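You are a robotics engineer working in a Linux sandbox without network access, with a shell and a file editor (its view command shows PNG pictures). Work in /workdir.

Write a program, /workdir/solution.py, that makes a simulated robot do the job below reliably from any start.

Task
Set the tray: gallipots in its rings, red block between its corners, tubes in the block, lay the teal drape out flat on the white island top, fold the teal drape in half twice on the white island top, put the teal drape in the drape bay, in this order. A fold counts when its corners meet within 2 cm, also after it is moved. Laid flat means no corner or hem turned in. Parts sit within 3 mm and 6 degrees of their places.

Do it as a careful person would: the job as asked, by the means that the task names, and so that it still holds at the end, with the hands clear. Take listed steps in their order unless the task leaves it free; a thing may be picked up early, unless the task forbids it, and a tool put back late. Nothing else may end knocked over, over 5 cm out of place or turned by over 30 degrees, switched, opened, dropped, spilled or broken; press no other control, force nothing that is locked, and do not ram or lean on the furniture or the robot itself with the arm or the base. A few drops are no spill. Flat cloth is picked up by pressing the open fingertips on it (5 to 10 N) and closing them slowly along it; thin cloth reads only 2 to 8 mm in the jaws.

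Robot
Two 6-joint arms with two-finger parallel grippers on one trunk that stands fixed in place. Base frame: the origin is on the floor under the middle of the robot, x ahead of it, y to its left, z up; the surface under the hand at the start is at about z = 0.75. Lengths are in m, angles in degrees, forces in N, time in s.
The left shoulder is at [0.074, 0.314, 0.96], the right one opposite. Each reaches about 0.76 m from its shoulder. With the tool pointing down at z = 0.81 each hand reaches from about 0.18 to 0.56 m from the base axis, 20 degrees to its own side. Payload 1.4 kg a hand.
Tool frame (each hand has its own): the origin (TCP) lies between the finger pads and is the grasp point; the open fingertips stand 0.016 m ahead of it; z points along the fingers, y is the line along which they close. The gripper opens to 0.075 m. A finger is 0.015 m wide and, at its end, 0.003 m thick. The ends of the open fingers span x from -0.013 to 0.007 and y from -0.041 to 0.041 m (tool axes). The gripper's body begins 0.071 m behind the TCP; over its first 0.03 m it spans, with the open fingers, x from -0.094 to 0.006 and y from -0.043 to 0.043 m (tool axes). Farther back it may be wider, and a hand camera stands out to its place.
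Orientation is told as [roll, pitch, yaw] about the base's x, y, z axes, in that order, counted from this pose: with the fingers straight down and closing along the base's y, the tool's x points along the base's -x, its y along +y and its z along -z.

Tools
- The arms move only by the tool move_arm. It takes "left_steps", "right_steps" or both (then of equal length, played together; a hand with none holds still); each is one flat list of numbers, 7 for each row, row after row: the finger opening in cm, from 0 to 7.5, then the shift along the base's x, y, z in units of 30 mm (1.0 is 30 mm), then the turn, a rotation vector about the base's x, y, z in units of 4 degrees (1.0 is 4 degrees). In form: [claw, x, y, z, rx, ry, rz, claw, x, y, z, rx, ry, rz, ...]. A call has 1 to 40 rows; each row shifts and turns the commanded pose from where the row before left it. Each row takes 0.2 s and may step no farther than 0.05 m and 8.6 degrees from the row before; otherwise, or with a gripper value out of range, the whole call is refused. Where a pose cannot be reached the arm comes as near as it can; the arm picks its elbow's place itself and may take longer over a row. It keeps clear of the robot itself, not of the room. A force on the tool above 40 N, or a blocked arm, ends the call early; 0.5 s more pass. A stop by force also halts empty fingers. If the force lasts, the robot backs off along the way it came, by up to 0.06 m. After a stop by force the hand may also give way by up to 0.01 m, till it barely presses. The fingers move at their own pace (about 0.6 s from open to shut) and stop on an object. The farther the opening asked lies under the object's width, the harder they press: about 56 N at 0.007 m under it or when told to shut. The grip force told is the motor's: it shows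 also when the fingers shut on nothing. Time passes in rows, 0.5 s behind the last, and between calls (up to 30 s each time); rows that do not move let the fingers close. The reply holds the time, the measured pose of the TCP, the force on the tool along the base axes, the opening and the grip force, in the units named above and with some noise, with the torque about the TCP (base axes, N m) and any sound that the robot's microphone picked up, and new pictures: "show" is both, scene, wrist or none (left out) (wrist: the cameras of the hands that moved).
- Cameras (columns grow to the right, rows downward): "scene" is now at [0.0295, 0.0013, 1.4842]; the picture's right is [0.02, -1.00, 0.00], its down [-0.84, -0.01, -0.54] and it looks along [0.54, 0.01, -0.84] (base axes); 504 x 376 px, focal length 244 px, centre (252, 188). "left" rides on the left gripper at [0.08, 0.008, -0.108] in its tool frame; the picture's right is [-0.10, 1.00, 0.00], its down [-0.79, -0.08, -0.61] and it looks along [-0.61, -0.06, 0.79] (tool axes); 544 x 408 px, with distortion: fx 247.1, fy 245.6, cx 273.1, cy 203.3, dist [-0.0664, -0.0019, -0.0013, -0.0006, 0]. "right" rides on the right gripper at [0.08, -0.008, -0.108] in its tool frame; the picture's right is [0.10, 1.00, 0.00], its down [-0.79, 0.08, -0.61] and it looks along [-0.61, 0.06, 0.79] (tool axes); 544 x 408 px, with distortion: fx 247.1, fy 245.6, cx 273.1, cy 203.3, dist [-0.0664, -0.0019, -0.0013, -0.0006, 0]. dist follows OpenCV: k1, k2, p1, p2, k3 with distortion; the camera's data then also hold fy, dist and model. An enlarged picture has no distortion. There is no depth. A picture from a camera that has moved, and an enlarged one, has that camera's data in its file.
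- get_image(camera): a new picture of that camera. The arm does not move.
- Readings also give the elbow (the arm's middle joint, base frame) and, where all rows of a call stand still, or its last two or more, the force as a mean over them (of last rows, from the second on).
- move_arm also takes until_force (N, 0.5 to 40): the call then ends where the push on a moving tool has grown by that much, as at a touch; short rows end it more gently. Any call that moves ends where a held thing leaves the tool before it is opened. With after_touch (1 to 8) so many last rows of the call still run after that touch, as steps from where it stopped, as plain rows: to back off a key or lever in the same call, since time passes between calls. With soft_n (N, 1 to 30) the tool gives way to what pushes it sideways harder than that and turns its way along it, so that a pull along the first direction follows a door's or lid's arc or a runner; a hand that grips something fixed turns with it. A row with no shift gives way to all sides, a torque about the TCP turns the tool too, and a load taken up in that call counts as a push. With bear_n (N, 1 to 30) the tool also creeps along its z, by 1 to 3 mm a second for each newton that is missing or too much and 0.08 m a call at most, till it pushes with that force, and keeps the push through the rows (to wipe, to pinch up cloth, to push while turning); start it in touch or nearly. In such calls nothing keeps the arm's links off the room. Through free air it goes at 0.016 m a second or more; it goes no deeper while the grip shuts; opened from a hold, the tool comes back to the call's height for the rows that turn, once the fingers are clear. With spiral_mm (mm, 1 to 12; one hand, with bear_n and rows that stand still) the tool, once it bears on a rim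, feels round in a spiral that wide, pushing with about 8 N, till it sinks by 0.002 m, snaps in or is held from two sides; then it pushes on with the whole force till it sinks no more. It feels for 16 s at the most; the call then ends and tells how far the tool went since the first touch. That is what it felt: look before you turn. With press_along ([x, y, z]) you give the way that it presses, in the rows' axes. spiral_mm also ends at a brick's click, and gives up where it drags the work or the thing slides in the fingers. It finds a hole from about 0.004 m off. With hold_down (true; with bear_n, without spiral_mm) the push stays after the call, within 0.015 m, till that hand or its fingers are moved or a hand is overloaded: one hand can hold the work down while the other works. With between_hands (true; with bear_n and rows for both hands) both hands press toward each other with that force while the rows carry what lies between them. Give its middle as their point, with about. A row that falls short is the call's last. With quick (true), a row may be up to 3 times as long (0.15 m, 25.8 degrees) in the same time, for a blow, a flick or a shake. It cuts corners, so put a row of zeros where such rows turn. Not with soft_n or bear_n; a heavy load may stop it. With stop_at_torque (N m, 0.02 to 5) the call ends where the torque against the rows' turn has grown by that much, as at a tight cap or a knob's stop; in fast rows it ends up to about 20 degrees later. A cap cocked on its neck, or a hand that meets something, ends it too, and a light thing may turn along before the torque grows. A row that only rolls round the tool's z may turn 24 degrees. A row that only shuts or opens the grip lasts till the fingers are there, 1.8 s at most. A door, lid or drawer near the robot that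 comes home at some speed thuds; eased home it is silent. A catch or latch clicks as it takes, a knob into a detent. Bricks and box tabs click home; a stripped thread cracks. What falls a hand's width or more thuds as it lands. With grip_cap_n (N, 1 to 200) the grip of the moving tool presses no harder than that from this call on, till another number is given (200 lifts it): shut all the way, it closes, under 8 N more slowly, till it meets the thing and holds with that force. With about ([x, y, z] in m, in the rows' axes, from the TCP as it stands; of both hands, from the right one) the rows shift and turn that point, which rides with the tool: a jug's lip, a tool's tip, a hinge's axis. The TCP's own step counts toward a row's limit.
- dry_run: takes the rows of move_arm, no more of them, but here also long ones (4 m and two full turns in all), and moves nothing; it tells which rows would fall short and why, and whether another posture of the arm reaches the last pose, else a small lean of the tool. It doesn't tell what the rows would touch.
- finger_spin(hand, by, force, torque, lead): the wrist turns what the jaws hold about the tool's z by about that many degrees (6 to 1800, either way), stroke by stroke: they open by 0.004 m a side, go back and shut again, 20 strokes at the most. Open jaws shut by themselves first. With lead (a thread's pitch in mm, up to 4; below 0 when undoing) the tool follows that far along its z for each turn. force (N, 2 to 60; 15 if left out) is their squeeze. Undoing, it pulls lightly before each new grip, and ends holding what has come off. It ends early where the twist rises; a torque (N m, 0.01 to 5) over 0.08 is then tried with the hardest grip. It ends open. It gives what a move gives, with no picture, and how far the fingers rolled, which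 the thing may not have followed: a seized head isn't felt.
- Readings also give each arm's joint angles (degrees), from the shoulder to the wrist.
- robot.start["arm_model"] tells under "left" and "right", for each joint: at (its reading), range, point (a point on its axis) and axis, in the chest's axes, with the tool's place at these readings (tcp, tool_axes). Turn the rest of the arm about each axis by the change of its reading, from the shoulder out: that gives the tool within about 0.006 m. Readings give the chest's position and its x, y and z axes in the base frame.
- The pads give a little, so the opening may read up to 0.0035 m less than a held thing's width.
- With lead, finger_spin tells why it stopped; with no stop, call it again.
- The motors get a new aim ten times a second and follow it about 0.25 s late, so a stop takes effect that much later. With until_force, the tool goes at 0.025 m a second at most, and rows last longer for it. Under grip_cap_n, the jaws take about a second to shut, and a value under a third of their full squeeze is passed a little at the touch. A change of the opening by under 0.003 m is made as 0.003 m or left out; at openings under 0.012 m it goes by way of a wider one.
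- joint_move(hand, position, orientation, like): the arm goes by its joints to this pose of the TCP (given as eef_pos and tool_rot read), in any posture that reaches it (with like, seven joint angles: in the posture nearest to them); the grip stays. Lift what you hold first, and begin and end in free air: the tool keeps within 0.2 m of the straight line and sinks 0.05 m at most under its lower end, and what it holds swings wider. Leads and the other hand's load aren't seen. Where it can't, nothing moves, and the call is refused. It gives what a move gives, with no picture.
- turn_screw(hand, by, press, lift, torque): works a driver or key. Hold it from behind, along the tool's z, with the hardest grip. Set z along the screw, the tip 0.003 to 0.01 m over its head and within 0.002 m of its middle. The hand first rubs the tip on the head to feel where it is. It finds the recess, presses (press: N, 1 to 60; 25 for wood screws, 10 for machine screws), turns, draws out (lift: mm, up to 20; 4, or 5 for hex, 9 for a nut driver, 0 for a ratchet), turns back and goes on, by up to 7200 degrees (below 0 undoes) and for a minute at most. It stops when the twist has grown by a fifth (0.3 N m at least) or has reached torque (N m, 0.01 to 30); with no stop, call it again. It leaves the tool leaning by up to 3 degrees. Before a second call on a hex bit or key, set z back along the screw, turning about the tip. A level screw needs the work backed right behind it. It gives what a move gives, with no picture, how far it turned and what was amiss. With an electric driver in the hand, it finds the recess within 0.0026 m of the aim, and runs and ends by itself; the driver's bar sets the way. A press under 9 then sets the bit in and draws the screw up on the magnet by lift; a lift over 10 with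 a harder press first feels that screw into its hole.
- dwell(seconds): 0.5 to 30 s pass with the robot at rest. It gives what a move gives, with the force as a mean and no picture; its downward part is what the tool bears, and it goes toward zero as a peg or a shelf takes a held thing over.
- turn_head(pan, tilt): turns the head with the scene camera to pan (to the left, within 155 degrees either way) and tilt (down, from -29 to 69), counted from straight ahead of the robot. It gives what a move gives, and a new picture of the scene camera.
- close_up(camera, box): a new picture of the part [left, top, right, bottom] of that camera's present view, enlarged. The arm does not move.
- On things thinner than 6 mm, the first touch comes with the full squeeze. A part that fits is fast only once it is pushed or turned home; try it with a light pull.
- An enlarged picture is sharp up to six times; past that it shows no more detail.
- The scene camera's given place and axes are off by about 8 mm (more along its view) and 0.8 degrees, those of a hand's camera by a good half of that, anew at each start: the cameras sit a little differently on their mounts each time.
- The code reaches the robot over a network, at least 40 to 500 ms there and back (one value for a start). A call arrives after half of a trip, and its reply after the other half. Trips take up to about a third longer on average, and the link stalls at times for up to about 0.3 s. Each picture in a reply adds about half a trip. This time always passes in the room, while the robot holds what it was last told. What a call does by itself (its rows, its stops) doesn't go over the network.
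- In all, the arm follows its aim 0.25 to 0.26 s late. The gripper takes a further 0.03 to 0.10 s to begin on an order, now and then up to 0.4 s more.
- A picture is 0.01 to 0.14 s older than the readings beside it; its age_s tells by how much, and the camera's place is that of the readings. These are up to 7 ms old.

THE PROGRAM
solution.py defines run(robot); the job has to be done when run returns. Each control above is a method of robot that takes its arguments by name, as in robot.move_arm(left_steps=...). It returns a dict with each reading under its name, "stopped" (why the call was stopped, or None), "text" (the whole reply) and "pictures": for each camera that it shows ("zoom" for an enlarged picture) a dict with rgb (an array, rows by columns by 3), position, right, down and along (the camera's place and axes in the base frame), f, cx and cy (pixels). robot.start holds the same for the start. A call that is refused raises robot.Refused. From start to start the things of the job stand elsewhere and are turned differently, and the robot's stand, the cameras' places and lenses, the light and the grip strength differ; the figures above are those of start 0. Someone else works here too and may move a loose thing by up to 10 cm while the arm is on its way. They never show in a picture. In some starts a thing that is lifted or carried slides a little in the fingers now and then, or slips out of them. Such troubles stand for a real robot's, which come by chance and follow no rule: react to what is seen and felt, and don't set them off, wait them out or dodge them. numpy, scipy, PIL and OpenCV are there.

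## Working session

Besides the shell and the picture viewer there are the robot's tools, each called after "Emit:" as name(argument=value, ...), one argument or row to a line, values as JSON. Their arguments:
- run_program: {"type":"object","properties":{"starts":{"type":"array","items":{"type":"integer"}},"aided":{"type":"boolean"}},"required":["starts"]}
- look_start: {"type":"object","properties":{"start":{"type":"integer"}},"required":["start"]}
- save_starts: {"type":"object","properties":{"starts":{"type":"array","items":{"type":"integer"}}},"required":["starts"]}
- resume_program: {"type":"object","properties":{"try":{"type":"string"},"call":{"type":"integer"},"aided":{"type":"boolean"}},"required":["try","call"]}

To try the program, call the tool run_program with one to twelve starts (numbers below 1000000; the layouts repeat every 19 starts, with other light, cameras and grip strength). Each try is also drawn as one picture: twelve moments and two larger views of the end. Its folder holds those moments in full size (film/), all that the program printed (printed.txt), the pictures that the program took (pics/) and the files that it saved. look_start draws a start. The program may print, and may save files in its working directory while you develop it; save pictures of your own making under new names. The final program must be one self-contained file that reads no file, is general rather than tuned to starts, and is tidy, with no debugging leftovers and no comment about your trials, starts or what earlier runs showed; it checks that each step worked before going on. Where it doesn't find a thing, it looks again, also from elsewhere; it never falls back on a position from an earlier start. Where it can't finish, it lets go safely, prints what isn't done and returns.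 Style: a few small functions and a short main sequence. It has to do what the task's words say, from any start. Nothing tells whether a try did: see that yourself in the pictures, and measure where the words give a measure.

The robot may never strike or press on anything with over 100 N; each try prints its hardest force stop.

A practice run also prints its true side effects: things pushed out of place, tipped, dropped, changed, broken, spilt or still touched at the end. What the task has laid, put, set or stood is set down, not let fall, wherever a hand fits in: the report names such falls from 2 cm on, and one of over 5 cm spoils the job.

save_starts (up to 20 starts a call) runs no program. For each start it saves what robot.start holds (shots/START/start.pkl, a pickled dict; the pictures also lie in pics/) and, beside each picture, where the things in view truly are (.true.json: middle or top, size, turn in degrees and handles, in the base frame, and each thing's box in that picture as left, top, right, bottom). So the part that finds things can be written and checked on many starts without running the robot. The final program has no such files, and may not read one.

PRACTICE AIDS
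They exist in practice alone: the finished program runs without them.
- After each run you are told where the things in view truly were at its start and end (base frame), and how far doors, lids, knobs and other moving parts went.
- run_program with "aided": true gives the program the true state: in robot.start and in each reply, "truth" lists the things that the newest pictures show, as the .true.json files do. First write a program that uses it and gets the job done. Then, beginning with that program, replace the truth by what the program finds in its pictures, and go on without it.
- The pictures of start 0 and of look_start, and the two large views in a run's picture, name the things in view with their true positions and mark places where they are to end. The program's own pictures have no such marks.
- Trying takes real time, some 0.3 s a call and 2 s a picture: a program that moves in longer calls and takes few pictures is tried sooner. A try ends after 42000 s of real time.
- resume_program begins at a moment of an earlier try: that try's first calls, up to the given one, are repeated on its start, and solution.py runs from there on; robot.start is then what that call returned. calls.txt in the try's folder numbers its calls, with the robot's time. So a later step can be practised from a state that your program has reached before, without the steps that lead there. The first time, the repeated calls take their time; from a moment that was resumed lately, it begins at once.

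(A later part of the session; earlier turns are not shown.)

```bash
cd /workdir && cat dev/p3_parts.py
```

```text
# ---------------------------------------------------------------- seeing the parts

def circle(radius, z, count=36):
    angles = np.linspace(0, 2 * np.pi, count, endpoint=False)
    return np.c_[radius * np.cos(angles), radius * np.sin(angles), np.full(count, z)]


def darkness(view):
    return -np.log(np.max(colours(view), axis=0) + 30) / 2


def redness(view):
    red, green, _ = colours(view)
    return (red - green) / (red + green + 20)


def pinkness(view):
    tint = redness(view)
    return 3.5 * cv2.GaussianBlur(np.maximum(tint, 0) * ~grown(tint > 0.33, max(2, round(0.0012 * view.lens[0, 0] / 0.17))), (0, 0), 0.8)


class Part:
    """A kind of part. Its frame is in the middle of its foot; `shape` spans what stands out in `tint`."""

    def __init__(self, name, size, shape, tint, grip_at, sunk, foot=TOP):
        self.name, self.size, self.shape, self.tint = name, np.array(size), np.vstack(shape), tint
        self.grip_at, self.sunk, self.foot = grip_at, sunk, foot

    def balls(self, pose):
        """Balls that cover the part."""
        spare = np.maximum(self.size - self.size[0], 0.008) / 2
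        middles = [[0, y, self.size[2] / 2 + z] for y in spare[1] * np.linspace(-1, 1, 3)
                   for z in spare[2] * np.linspace(-1, 1, 4)]
        return np.c_[placed(pose, middles), np.full(len(middles), self.size[0] / 2)]


GALLIPOT = Part("gallipot", [0.042, 0.042, 0.03], circle(0.0201, 0.03), darkness, 0.027, MARK_HEIGHT)
BLOCK = Part("red block", [0.032, 0.06, 0.028],
             [[x, y, z] for x in (-0.0159, 0.0159) for y in (-0.0298, 0.0298) for z in (0, 0.028)], redness, 0.026, MARK_HEIGHT)
TUBE = Part("tube", [0.018, 0.018, 0.08], [circle(0.0068, 0.019), circle(0.0068, 0.0385)], pinkness, 0.072, 0.023, FLOOR)
LIQUID = np.vstack([circle(0.0068, 0.001), circle(0.0068, 0.0385)])
HOLES = np.array([[0, -0.016, 0.005], [0, 0.016, 0.005]])


def hull_sides(pixels):
    """The corners of the convex hull of some pixels, with each side's run and outward normal."""
    corners = pixels[cv2.convexHull(pixels.astype(np.float32), returnPoints=False)[:, 0]]
    runs = np.roll(corners, -1, axis=0) - corners
    return corners, runs, unit(runs[:, ::-1] * [1, -1] + 1e-9)


def edges_round(view, tint, pixels, reach):
    """The clearest edges, so many pixels in or out from a hull, that lie against something light."""
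    corners, runs, normals = hull_sides(pixels)
    ends = np.r_[0, np.cumsum(np.linalg.norm(runs, axis=1))]
    places = np.interp(np.linspace(0, ends[-1], 120, endpoint=False), ends, np.arange(len(ends)))
    side, steps = places.astype(int), np.arange(-reach - 2, reach + 2.1, 0.5)
    lines = (corners[side] + runs[side] * (places % 1)[:, None])[:, None] + normals[side][:, None] * steps[:, None]
    profile = sample(tint, lines)
    fall = profile[:, :-6] - profile[:, 6:]
    best, top = fall.argmax(1), fall.max(1)
    weight = np.maximum(fall - 0.6 * top[:, None], 0) * (np.abs(np.arange(fall.shape[1]) - best[:, None]) < 5)
    edges = np.einsum("ij,ijk->ik", weight, lines[:, 3:-3]) / (weight.sum(1, keepdims=True) + 1e-9)
    beyond = sample(view.rgb[..., 0], (edges + 2 * normals[side])[None])[0]
    return edges[(top > 0.07) & (best % (fall.shape[1] - 1) > 0) & (beyond > 50) & view.shows(edges)]


def fit_part(view, part, pose, doubts, shape=None):
    """The part's pose near a guess that is doubtful by so much along and about its axes; or None."""
    tint, shape = part.tint(view), part.shape if shape is None else shape
    pixel = np.linalg.norm(placed(pose, shape.mean(0)) - view.origin) / view.lens[0, 0]
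    doubts, change = np.array(doubts), np.zeros(6)

    def moved(change):
        return pose @ frame(UP * part.grip_at + change[:3], turn(change[3:])) @ frame(-UP * part.grip_at)

    def misses(change):
        corners, _, normals = hull_sides(view.project(placed(moved(change), shape)))
        return (edges @ normals.T - (corners * normals).sum(1)).max(1) * pixel

    def costs(change):
        return np.r_[scale * np.arctan(misses(change) / scale) / (pixel + 0.0005), change / doubts]
    for reach in (0.008, 0.004, 0.002, 0.0012):
        edges = edges_round(view, tint, view.project(placed(moved(change), shape)), reach / pixel)
        if len(edges) < 30:
            return None
        scale = max(reach / 3, pixel)
        change = least_squares(costs, change, x_scale=doubts, max_nfev=15).x
    view.quality = np.sum(np.abs(misses(change)) < max(0.0004, pixel))
    return moved(change) if np.sum(np.abs(misses(change)) < max(0.0004, pixel)) > 45 + 15000 * pixel else None


def rim_guesses(view, low, high):
    """Where round things that are dark inside show, between two corners of a level patch."""
    grid = grid_of(*map(np.arange, low[:2], high[:2], [0.0015] * 2), TOP + GALLIPOT.size[2])
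    dark, votes = view.sample(darkness(view), grid), 0
    for way in circle(1 / 0.0015, 0, 24)[:, :2]:
        inner, outer = (np.roll(dark, -np.round(way * radius).astype(int), (0, 1)) for radius in (0.016, 0.025))
        votes = votes + np.clip((inner - outer) / 0.15, -0.5, 1) / 24
    votes = cv2.GaussianBlur(votes, (0, 0), 1.5)
    peaks = (votes >= cv2.dilate(votes, np.ones((15, 15)))) & (votes > 0.5) & view.shows(view.project(grid))
    return [frame(level(point, TOP)) for point in grid[peaks]]


def patch_guesses(view, part):
    """Where patches of the part's tint and of about its size show."""
    for blob in blobs(part.tint(view) > 0.25, 12):
        points = view.on_level(pixels_of(blob), part.foot + part.shape[:, 2].mean())
        middle, sides, angle = cv2.minAreaRect(flat_points(points))
        if 0.5 < min(sides) / np.ptp(part.shape[:, 0]) < 2.5:
            yaw = wrapped(angle + 90 * (sides[0] > sides[1]), 180) if part is BLOCK else 0
            yield frame(level(middle, part.foot), turn(UP * np.radians(yaw)))


def find_parts(view, part, low, high, height_doubt=0.0003):
    """The poses of all parts of a kind that stand between two corners of a level patch."""
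    guesses = rim_guesses(view, low - 0.03, high + 0.03) if part is GALLIPOT else patch_guesses(view, part)
    doubts = [0.01, 0.01, height_doubt, 1e-3, 1e-3, 0.3 if part is BLOCK else 1e-3]
    poses = (fit_part(view, part, guess, doubts) for guess in guesses
             if np.all((low[:2] < guess[:2, 3]) & (guess[:2, 3] < high[:2])))
    return [pose for pose in poses if pose is not None]


def around(point, radius):
    return point + radius * np.vstack([np.eye(3), -np.eye(3)])


def apart(a, b):
    return np.linalg.norm((a - b)[..., :2], axis=-1)


def nearest(poses, point):
    return min(poses, key=lambda pose: apart(pose[:3, 3], point), default=None)


def upright(point, yaw):
    return frame(point, turn(UP * np.radians(yaw)))


def survey_parts(rig, tray):
    """The poses of the parts on and beside the tray, kind by kind, as the head sees them."""
    low, high = tray[:3, 3] - [0.13, 0.15, 0], tray[:3, 3] + [0.48, 0.3, 0]
    view = rig.zoom([low, high, level([low[0], high[1]], TOP + 0.06), level([high[0], low[1]], TOP)])
    return {part: find_parts(view, part, low, high) for part in (GALLIPOT, BLOCK, TUBE)}


def sight_place(rig, arm, part, tray, view):
    """The tray's frame as the hand's camera shows it now: by the block for a tube, else by the marks."""
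    if part is TUBE:
        block = fit_part(view, BLOCK, tray @ frame(CORNERS), [0.004] * 3 + [0.005, 0.005, 0.03])
        seen = None if block is None else block @ frame(-CORNERS)
    else:
        view = rig.look(arm)
        marks = sight_marks(view, tray, 0.01)
        seen = None if marks is None else view.pose @ np.linalg.inv(marks[0])
    return seen


# ---------------------------------------------------------------- setting the parts

PLACES = [(GALLIPOT, RINGS[1]), (GALLIPOT, RINGS[0]), (BLOCK, CORNERS), (TUBE, CORNERS + HOLES[0]), (TUBE, CORNERS + HOLES[1])]
FINGER = [[-0.002, 0.012], [-0.008, 0], [0.003, 0], [-0.02, -0.02], [-0.006, -0.02], [0.008, -0.02],
          [-0.038, -0.045], [-0.02, -0.045], [0, -0.045], [0.018, -0.045]]


def rim_balls(tray):
    rim = np.vstack([np.linspace(a, b, 24) for a, b in zip(TRAY_RIM, np.roll(TRAY_RIM, 1, axis=0))])
    return np.c_[placed(tray, rim) - UP * 0.006, np.full(len(rim), 0.01)]


def finger_balls(hand, opening):
    points = [[x, side * (opening / 2 + 0.001), z] for x, z in FINGER for side in (-1, 1)]
    return np.c_[placed(hand, points), np.full(len(points), 0.005)]


def backed(hand, distance):
    return shifted(hand, unit(UP - hand[:3, 2]) * distance)


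def choose_part(rig, tray, step):
    """Where the part for this step stands; all else on the table becomes an obstacle."""
    part, place = PLACES[step]
    for _ in head_views(rig):
        found = survey_parts(rig, tray)
        log('NOTE survey', [len(x) for x in found.values()])
        done = [kind.balls(tray @ frame(spot)) for kind, spot in PLACES[:step]]
        loose = [pose for pose in found[part]
                 if all(kind is not part or apart(pose[:3, 3], placed(tray, spot)) > 0.02 for kind, spot in PLACES[:step])]
        chosen = nearest(loose, placed(tray, place))
        if chosen is not None:
            others = [kind.balls(pose) for kind in found for pose in found[kind] if apart(pose[:3, 3], chosen[:3, 3]) > 0.02]
            rig.left.obstacles = np.vstack([rim_balls(tray), *done, *others])
            return chosen
    raise Failed(f"no {part.name} was found standing free")


def choose_grasp(arm, part, pose):
    """The handiest pose of the hand round a part that leaves the fingers room."""
    point = placed(pose, UP * part.grip_at)
    yaws = arm.bearing(point) + np.array([0, -25, 25, -50, 50, -75, 75])
    if part is BLOCK:
        yaws = [wrapped(heading(pose[:3, 0]), 180)]
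    hands = (hand_pose(point, yaw, lean) for yaw in yaws for lean in range(0, 51, 5))
    return easiest(arm, ([hand, shifted(hand, UP * 0.04), backed(hand, 0.09)] for hand in hands
                         if ball_gap(finger_balls(hand, arm.opening), arm.obstacles) > -0.005 * (part is BLOCK)))[0]


def check_held(arm, part):
    if abs(arm.width - part.size[1]) > 0.005:
        raise Slipped(f"the {part.name} is not in the fingers")


def take(rig, arm, part, pose):
    """Closes in on a part, looking at it again and again, and lifts it; returns its pose in the hand."""
    arm.opening = min(OPEN, part.size[1] + 0.02)
    hand = choose_grasp(arm, part, pose)
    rig.travel({arm: backed(hand, 0.09)})
    for back in (0.035, 0, None):
        view = rig.zoom(around(placed(pose, part.shape.mean(0)), 0.05), arm)
        doubt = 0.03 if back else 0.012
        seen = nearest(find_parts(view, part, pose[:3, 3] - doubt, pose[:3, 3] + doubt, 0.01), pose[:3, 3])
        log('NOTE see', part.name, view.n, getattr(view, 'quality', 0), None if seen is None else (seen[:3, 3] * 1000).round(1))
        if seen is None:
            raise Slipped(f"the {part.name} is not where it was seen")
        twist = wrapped(heading(seen[:3, 1]) - heading(hand[:3, 1]), 180) if part is BLOCK else 0
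        hand = frame(placed(seen, UP * part.grip_at), turn(UP * np.radians(twist)) @ hand[:3, :3])
        pose = upright(seen[:3, 3], heading(hand[:3, 1]) - 90)
        if back is not None:
            if rig.move({arm: [backed(hand, back)]}, speed=0.06):
                raise Slipped(f"the hand met something on its way to the {part.name}")
            rig.settle({arm: backed(hand, back)}, 0.002, 2)
    held = np.linalg.inv(arm.pose) @ pose
    held[1, 3] = 0
    rig.grip([arm], 0, grip_cap_n=20)
    log('NOTE width', arm.width, 'lean', np.degrees(np.arccos(-hand[2, 2])).round(), 'J3', np.degrees(arm.angles[2]).round())
    check_held(arm, part)
    rig.move({arm: [shifted(hand, UP * 0.042)]}, speed=0.05)
    check_held(arm, part)
    return held


def bring(rig, arm, part, held, tray, place):
    """Carries the part over its place, no higher than need be; returns how it is to be turned on the tray."""
    spins = {GALLIPOT: (0, -25, -50, -90), BLOCK: (0, 180), TUBE: (-55, -40, -125, -70, -90)}[part]
    hand = np.linalg.inv(held)
    end, = easiest(arm, ([tray @ upright(place, spin) @ hand] for spin in spins))
    start = arm.pose
    for height in TOP + np.array([0.046, 0.07, 0.1]):
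        way = np.linspace(level((start @ held)[:3, 3], height), level(placed(tray, place), height), 40)
        below = apart(way[:, None], arm.obstacles[:, :3]).min(0) < part.size[1] / 2 + arm.obstacles[:, 3] + 0.008
        if np.max(arm.obstacles[below, 2:].sum(1), initial=0) < height - 0.004:
            break
    over = shifted(end, UP * max(height - (end @ held)[2, 3], part.sunk + 0.03))
    rig.move({arm: [backed(start, height - (start @ held)[2, 3]), over]}, speed=0.12)
    check_held(arm, part)
    return heading((np.linalg.inv(tray) @ end @ held)[:3, 0])


def line_up(rig, arm, part, held, tray, goal):
    """Comes down to the place's rim in ever shorter steps, watching part and place.

    A tube comes along the camera's line of sight, on which its distance matters least. Returns
    the hand's pose with the part on the rim, and the slant of the way there.
    """
    slant = np.zeros(3)
    for height, looking in ((None, True), (0.02, part is TUBE), (0.012, False), (0.007, True), (0.004, False), (0.002, part is TUBE)):
        if height:
            rig.move({arm: [shifted(on_rim, (UP + slant) * height)]}, speed=0.04)
            check_held(arm, part)
        if looking:
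            view = rig.zoom(around(placed(arm.pose @ held, UP * 0.01), 0.05), arm)
            seen = fit_part(view, part, arm.pose @ held, [0.004, 0.002, 0.004, 0.015, 0.04, 0.02], LIQUID if part is TUBE else None)
            log('NOTE held', view.n, getattr(view, 'quality', 0), None if seen is None else (gap(arm.pose @ held, seen) * ([1000] * 3 + [57.3] * 3)).round(1))
            held = held if seen is None else np.linalg.inv(arm.pose) @ seen
            seen = sight_place(rig, arm, part, tray, view)
            log('NOTE place', view.quality, None if seen is None else (gap(tray @ goal, seen @ goal) * ([1000] * 3 + [57.3] * 3)).round(1))
            tray = tray if seen is None else seen
            on_rim = upright(placed(tray @ goal, UP * part.sunk), heading((tray @ goal)[:3, 0])) @ np.linalg.inv(held)
            if part is TUBE:
                sight = view.origin - (arm.pose @ held)[:3, 3]
                slant = level(sight, 0) / sight[2]
            check(part, tray, arm.pose @ held, (arm.pose @ held - on_rim @ held)[:3, 3], slant)
    return on_rim, slant, held, tray


def liquid_level(view, foot):
    """How much higher the liquid shows than in a tube that stands on this point."""
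    heights, sight = np.arange(0.02, 0.085, 0.0005), view.origin - foot - UP * 0.045
    pink = view.sample(pinkness(view), (foot + np.outer(heights, UP))[None])[0] > 0.25
    return heights[pink].max(initial=0) - LIQUID[:, 2].max() - LIQUID[:, 0].max() * sight[2] / np.linalg.norm(sight[:2])


def put(rig, arm, part, held, tray, goal):
    """Lowers the held part into its place; a tube is tried again until it goes into its hole."""
    for _ in range(6):
        on_rim, slant, held, tray = line_up(rig, arm, part, held, tray, goal)
        foot = (tray @ goal)[:3, 3]
        rig.move({arm: [shifted(on_rim, -(UP + slant) * 0.001), shifted(on_rim, -slant * 0.001 - UP * 0.006)]}, speed=0.015, learn=False)
        if part is not TUBE:
            return tray
        rig.move({arm: [shifted(on_rim, -UP * 0.009)]}, speed=0.015, learn=False)
        view = rig.zoom(around(foot + UP * 0.04, 0.05), arm)
        log('NOTE level', view.n, liquid_level(view, foot), arm.point - on_rim[:3, 3]); check(part, tray, arm.pose @ held, UP, slant)
        if liquid_level(view, foot) < part.sunk - 0.0045:
            rig.move({arm: [shifted(on_rim, -UP * (part.sunk - 0.001))]}, speed=0.03, learn=False)
            view = rig.zoom(around(foot + UP * 0.04, 0.05), arm)
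            log('NOTE level', view.n, liquid_level(view, foot), arm.point - on_rim[:3, 3]); check(part, tray, arm.pose @ held, UP, slant)
            if liquid_level(view, foot) < 0.01:
                return tray
        rig.move({arm: [shifted(on_rim, UP * 0.025)]}, speed=0.04, learn=False)
    raise Failed("a tube does not go into the block")


def sits(rig, arm, part, tray, goal):
    """Lets go of the part, and tells whether it stands upright in its place."""
    rig.grip([arm], min(OPEN, part.size[1] + 0.012))
    rig.move({arm: [shifted(arm.pose, UP * 0.035)]}, speed=0.05, learn=False)
    view = rig.zoom(around(placed(tray @ goal, UP * 0.025), 0.05), arm)
    seen = sight_place(rig, arm, part, tray, view)
    wanted = (tray if seen is None else seen) @ goal
    check(part, tray, wanted, UP, UP * 0)
    if part is TUBE:
        log('NOTE sits', view.n, liquid_level(view, wanted[:3, 3]))
        return abs(liquid_level(view, wanted[:3, 3])) < 0.008
    pose = fit_part(view, part, wanted, [0.004, 0.004, 0.003, 0.1, 0.1, 0.1])
    log('NOTE sits', view.n, view.quality, None if pose is None else (gap(wanted, pose) * ([1000] * 3 + [57.3] * 3)).round(1))
    return pose is not None and apart(pose[:3, 3], wanted[:3, 3]) < 0.003 and np.linalg.norm(turn_between(wanted, pose)) < 0.08


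def withdraw(rig, arm):
    """Opens the fingers and takes the hand up and back to its resting place."""
    if arm.opening == 0:
        rig.grip([arm], min(OPEN, arm.width + 0.014))
    rig.move({arm: [backed(arm.pose, max(0, TOP + 0.125 - arm.point[2]))]}, speed=0.12)
    rig.travel({arm: rest_pose(arm)})


def set_part(rig, tray, step):
    part, place = PLACES[step]
    arm = rig.left
    for _ in range(6):
        try:
            held = take(rig, arm, part, choose_part(rig, tray, step))
            goal = upright(place, bring(rig, arm, part, held, tray, place))
            seated = sits(rig, arm, part, put(rig, arm, part, held, tray, goal), goal)
        except Slipped as e:
            log('NOTE SLIPPED', e)
            seated = False
        withdraw(rig, arm)
        if seated:
            return
    raise Failed(f"a {part.name} would not sit in its place")
```

```bash
cd /workdir && cat dev/dbg.py dev/d0.py dev/e23.py; cat tmp/g.sh; cat tmp/vm.py; cat tmp/dev.py; cat tmp/a4.py
```

```text
# ---- development only
import builtins, pickle, time
np.set_printoptions(precision=4,suppress=True,linewidth=200)
_LOG=open("log.txt","w")
def log(*a): builtins.print(*a,file=_LOG,flush=True)
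TRUTH={}
_call=Rig.call
_N=[0]
_T=[time.process_time()]
def call(self,tool,**kw):
    cpu=time.process_time()-_T[0]
    r=_call(self,tool,**kw); _N[0]+=1; _T[0]=time.process_time()
    if r.get('truth'):
        names={t['name'] for t in r['truth']}
        for n in names: TRUTH[n]=[t for t in r['truth'] if t['name']==n]
    s=f"#{_N[0]} {tool} t={r.get('time')}"+(f" cpu={cpu:.1f}" if cpu>1 else '')
    for a in self.arms:
        if a.side+'_steps' in kw:
            e=''
            if hasattr(a,'goal'): e='err '+str(((a.forward(a.angles)[0]-a.forward(a.goal)[0])[:3,3]*1000).round(1))+str(np.degrees(a.angles-a.goal).round(1))
            s+=f" | {a.side[0]} n={len(kw[a.side+'_steps'])//7} at {a.point} {e} F{a.force} w={a.width} g={r[a.side+'_grasp_force']}"
    s+=' '+str({k:v for k,v in kw.items() if not k.endswith('_steps')} or '')
    extra=[l for l in r['text'].split('\n') if not l.startswith(('time','left_','right_','chest','head','left joints','right joints')) and 'times; it has' not in l]
    log(s,*extra)
    return r
Rig.call=call
_view=Rig.view
VIEWS=[]
def view(self,picture,arm=None):
    v=_view(self,picture,arm); v.n=_N[0]
    pickle.dump(dict(n=_N[0],picture={k:x for k,x in picture.items()},pose=v.pose,side=arm and arm.side,tool=arm.pose if arm else None,width=arm.width if arm else None,arms=[a.pose for a in self.arms],state=[{k:x for k,x in a.__dict__.items()} for a in self.arms],head=self.head_errors,cast=self.casts[arm.side if arm else 'scene'],truth=dict(TRUTH)),open(f'view_{_N[0]:03d}.pkl','wb'))
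    return v
Rig.view=view
def dump(rig,name,**extra):
    pickle.dump(dict(arms=[{k:v for k,v in a.__dict__.items()} for a in rig.arms],head=rig.head_errors,casts=rig.casts,eyes=[(rig.eyes[a][0].pose,rig.eyes[a][0].lens,rig.eyes[a][0].dist,rig.eyes[a][0].size,rig.eyes[a][1]) for a in rig.arms],n=_N[0],**extra),open(name+'.pkl','wb'))
    log('DUMP',name,'at call',_N[0])
def drape_truth(rig):
    t=TRUTH.get('teal drape')
    if t: log('DRAPE',{k:v for k,v in t[0].items() if k not in('name','corners')}); return np.array(t[0]['own_corners'])

def restore(robot):
    import base64
    sts=[pickle.loads(base64.b64decode(x)) for x in STATE]
    st=min(sts,key=lambda st:sum(np.abs(np.radians(robot.start[d['side']+'_joint angles'])[JOINTS]-d['angles']).sum() for d in st['arms']))
    rig=Rig.__new__(Rig); rig.robot=robot; rig.arms=[]
    for d in st['arms']:
        a=Arm.__new__(Arm); a.obstacles=np.zeros((0,4)); a.__dict__.update(d); rig.arms.append(a)
    rig.left,rig.right=rig.arms; rig.head_errors=st['head']; _N[0]=st['n']
    rig.casts=st.get('casts') or {c:np.ones(3) for c in('scene','left','right')}
    rig.eyes={}
    for a,e in zip(rig.arms,st.get('eyes',[None,None])):
        if e is None: rig.eyes[a]=(rig.look(a),a.pose); continue
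        v=View.__new__(View); v.pose,v.lens,v.dist,v.size=e[:4]; rig.eyes[a]=(v,e[4])
    rig.look()
    return rig,st
def corners(rig=None):
    if rig: rig.look()
    t=TRUTH['teal drape'][0]; c=np.array(t['own_corners'])
    log('DRAPE',(c[:,:3]*1000).round().astype(int).tolist(),{k:v for k,v in t.items() if k not in('name','corners','own_corners','box','centre','size')})
    return c
def snap(rig,pts=None):
    c=corners(rig) if pts is None else pts
    m=np.array(TRUTH['teal drape'][0]['centre']); pts=np.vstack([c,m])
    return rig.zoom(np.vstack([pts+[0.06,0.06,0],pts-[0.06,0.06,0]]))

_clear=Rig.clearance
def clearance(self,aims):
    c=_clear(self,aims)
    if c<0.03: log('NOTE clearance',round(c,3))
    return c
Rig.clearance=clearance
def begin(robot):
    if robot.start['time']>1:
        rig,st=restore(robot); return rig,st['tray']
    rig=Rig(robot); tray=get_bearings(rig)
    log('tray',tray[:3,3],heading(tray[:3,0]),TRUTH['transfer tray'][0]['centre'],rig.head_errors)
    dump(rig,'cal',tray=tray); return rig,tray
def set_tubes(rig,tray):
    for a in rig.arms: a.obstacles=np.array([[*placed(tray,CORNERS+[0,s,z]),0.016] for s in(-0.015,0.015) for z in (0.072,0.05)])
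PROBE=[True]
def probe(rig,name):
    if PROBE[0]: log('NOTE probe',name); snap(rig)
def report(rig,name,tray):
    pts=survey_drape(rig); c=corners(); log('NOTE',name,'flat',lies_flat(pts),'sides',side_lengths(four_corners(pts)),'AB DC AD BC AC BD',[int(1000*np.linalg.norm(c[i]-c[j])) for i,j in((0,1),(3,2),(0,3),(1,2),(0,2),(1,3))])
    dump(rig,name,tray=tray)
def set_tubes(rig,tray):
    rim=np.vstack([np.linspace(a,b,16) for a,b in zip(TRAY_RIM,np.roll(TRAY_RIM,1,0))])
    for a in rig.arms: a.obstacles=np.vstack([np.c_[placed(tray,rim)-UP*0.008,np.full(64,0.014)],[[*placed(tray,CORNERS+[0,s,z]),0.016] for s in(-0.015,0.015) for z in (0.072,0.05)]])
def holds_of(rig,st):
    hs=[]
    for a,d in zip(rig.arms,st['holds']):
        h=Hold.__new__(Hold); h.__dict__.update(d); h.arm=a; hs.append(h)
    return hs
LAYOUTS={0: [0.434, -0.245], 1: [0.413, -0.225], 2: [0.353, -0.274], 3: [0.429, -0.178], 4: [0.443, -0.259], 5: [0.461, -0.187], 6: [0.432, -0.176], 7: [0.428, -0.198], 8: [0.418, -0.247], 9: [0.462, -0.344], 10: [0.485, -0.261], 11: [0.469, -0.171], 12: [0.436, -0.18], 13: [0.36, -0.146], 14: [0.379, -0.332], 15: [0.414, -0.339], 16: [0.407, -0.274], 17: [0.376, -0.252], 18: [0.411, -0.253]}
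def layout(robot):
    c=np.array([t for t in robot.start['truth'] if t['name']=='teal drape'][0]['centre'][:2])
    return min(LAYOUTS,key=lambda k:np.linalg.norm(c-LAYOUTS[k]))
def inspect(rig,arm,p,yaws=(90,)):
    box=p+np.array([[.045,.045,0],[-.045,-.045,0],[.045,-.045,0],[-.045,.045,0]])
    for yaw in yaws:
        pose,=easiest(arm,([viewing_pose(p,yaw+dy,lean,0.2)] for lean in range(5,56,5) for dy in (0,-20,-40,-60)),rig.hull_beside(arm))
        rig.travel({arm:pose}); rig.zoom(box,arm)
def true_nudges(rig):
    R=rig.right
    for rnd in range(3):
        rig.travel({R:rest_pose(R)}); c=corners(rig); moved=False
        for top,bot in ((0,1),(3,2)):
            p=level(c[bot],CLOTH)
            rig.zoom(p+np.array([[.06,.06,0],[-.06,-.06,0]]))
        for top,bot in ((0,1),(3,2)):
            p=level(c[bot],CLOTH); e=level(c[bot]-c[top],0)
            if rnd==0: inspect(rig,R,p)
            if np.linalg.norm(e)>0.006 and rnd<2:
                a=unit(level(c[2]+c[1]-2*c[bot],0)); b=np.cross(UP,a); b*=np.sign(b[1])
                slide_cloth(rig,R,level(c[top],CLOTH)+0.02*(a+b),e); moved=True
        if not moved: break
    rig.travel({R:rest_pose(R)})
NAMES={GALLIPOT:'steel gallipot',BLOCK:'red tube block',TUBE:'flushing tube'}
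def check(part,tray,pose,off,slant):
    if not TRUTH: return
    O=level(np.array(TRUTH['transfer tray'][0]['centre'])+[-0.1277,-0.0012,0],FLOOR); c=placed(np.linalg.inv(tray)@pose,UP*part.size[2]/2)
    if part is TUBE: O=np.array(TRUTH['red tube block'][0]['centre'])-UP*0.014-CORNERS
    t=min(TRUTH[NAMES[part]],key=lambda t:np.linalg.norm(t['centre']-O-c))
    log('NOTE  off',((off-slant*off[2])*1000).round(1) if off[2]<1 else '','true-est',((t['centre']-O-c)*1000).round(1),'tilt',t['tilt'])
def guarded(f):
    def run(robot):
        try: f(robot)
        except Exception as e:
            import traceback; log('NOTE FAILED',repr(e),[(fr.name,fr.lineno) for fr in traceback.extract_tb(e.__traceback__)])
    return run
@guarded
def run(robot):
    rig,tray=begin(robot); L,R=rig.arms
    for step in range(5): set_part(rig,tray,step)
    survey_parts(rig,tray); rig.zoom(placed(tray,[[-0.04,0.14,0],[0.06,-0.14,0.05]])); dump(rig,'parts',tray=tray)
#!/bin/bash
# g.sh RUN [pattern to drop]
cd /workdir; for d in runs/$1*; do echo "== ${d#runs/}"; grep -E "^(DRAPE|NOTE)|reach,|stopped|left the" $d/log.txt | grep -v -E "NOTE probe|${2:-zzzz}" | sed -E "s/ \| .* (stopped in|left hand out|right hand out)/ \1/; s/\{'top_z': ([0-9.]*), 'lies_open': /\1 /; s/NOTE //; s/array|np.float64//g; s/approached as far as the arm can: //; s/; the commanded pose.*//; s/[][(),}]/ /g; s/ +/ /g; s/\b0\.([0-9])/.\1/g" | uniq | cut -c1-170; done
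# vm.py cols scale run:n run:n ... (n may be 'z' for all scene zooms after call 24, 'last')
exec(open('/workdir/tmp/dev.py').read())
cols,sc=int(sys.argv[1]),float(sys.argv[2]); ims=[]
for a in sys.argv[3:]:
    run,ns=a.split(':'); run=glob.glob(f'/workdir/runs/{run.replace("_","_start")}')[0].split('/')[-1]
    for n in ns.split(','):
        V=views(run)
        if n=='z': L=[k for k in V if k>24 and lv(run,k).d['side'] is None and lv(run,k).lens[0,0]>300]
        elif n=='w': L=[k for k in V if k>24 and lv(run,k).d['side']]
        elif n[0]=='-': L=[V[int(n)]]
        else: L=[int(n)]
        for k in L:
            im=cv2.resize(bgr(lv(run,k)),None,fx=sc,fy=sc,interpolation=cv2.INTER_AREA); cv2.putText(im,f'{a.split(":")[0]}#{k}',(3,12),0,0.42,(0,0,255)); ims.append(im)
tile(ims,cols)
import sys,glob,pickle,numpy as np,cv2
np.set_printoptions(precision=4,suppress=True,linewidth=200)
src=''.join(open(f).read() for f in sorted(glob.glob('/workdir/dev/p[0-9]_*.py')))
exec(compile(src,'sol','exec'),globals())
def lv(run,n,true=True):
    d=pickle.load(open(f'/workdir/runs/{run}/view_{n:03d}.pkl','rb'))
    v=View(d['picture'],lambda c:d['pose'],d.get('cast',np.ones(3))); v.d=d
    return v
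def bgr(v): return np.clip(v.rgb[...,::-1],0,255).astype(np.uint8).copy()
def tile(ims,cols,out='/workdir/tmp/m.png'):
    h=max(i.shape[0] for i in ims); w=max(i.shape[1] for i in ims); rows=-(-len(ims)//cols)
    M=np.zeros((rows*h,cols*w,3),np.uint8)
    for k,im in enumerate(ims):
        if im.ndim==2: im=np.dstack([im]*3)
        r,c=divmod(k,cols); M[r*h:r*h+im.shape[0],c*w:c*w+im.shape[1]]=im
    cv2.imwrite(out,M)
def dots(im,px,col=(0,0,255),sc=1,r=0):
    for p in np.reshape(px,(-1,2)):
        q=(p+0.5)*sc-0.5
        if r: cv2.circle(im,(int(round(q[0])),int(round(q[1]))),r,col,1)
        elif 0<=round(q[1])<im.shape[0] and 0<=round(q[0])<im.shape[1]: im[int(round(q[1])),int(round(q[0]))]=col
    return im

def mkarm(d):
    d=dict(obstacles=np.zeros((0,4)))|d
    a=Arm.__new__(Arm); a.__dict__.update(d); return a
def arm_of(v): return mkarm(v.d['state'][0 if v.d['side']=='left' else 1])
def views(run): return sorted(int(f[-7:-4]) for f in glob.glob(f'/workdir/runs/{run}/view_*.pkl'))
exec(open('/workdir/tmp/dev.py').read())
import time
NAMES={GALLIPOT:'steel gallipot',BLOCK:'red tube block',TUBE:'flushing tube'}
def draw(im,v,part,pose,shape=None,col=(0,255,0)):
    c=hull_sides(v.project(placed(pose,part.shape if shape is None else shape)))[0]; cv2.polylines(im,[np.round(c*8).astype(np.int32)],True,col,1,cv2.LINE_AA,3)
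if __name__=='__main__':
  ims=[]
  for r in sorted(glob.glob('/workdir/runs/050_*')):
    r=r.split('/')[-1]; V=views(r)
    for n in (V[-6],V[-2]):
        v=lv(r,n); im=bgr(v); s=f'{r} {n}'
        for part in NAMES:
            t=time.time(); P=find_parts(v,part,np.array([0.18,-0.1]),np.array([0.75,0.55]),0.0003 if n==V[-6] else 0.01)
            s+=f' | {part.name[:4]} {time.time()-t:.1f}s'
            for p in P:
                draw(im,v,part,p); T=min(v.d['truth'][NAMES[part]],key=lambda t:np.linalg.norm(t['centre']-p[:3,3]))
                s+=' '+str(((p[:3,3]-level(T['centre'],part.foot))*1000).round().astype(int).tolist())+(f"{wrapped(heading(p[:3,1])-T['yaw'],180):.0f}" if part is BLOCK else '')
        print(s); ims.append(im)
  tile(ims,4)
```

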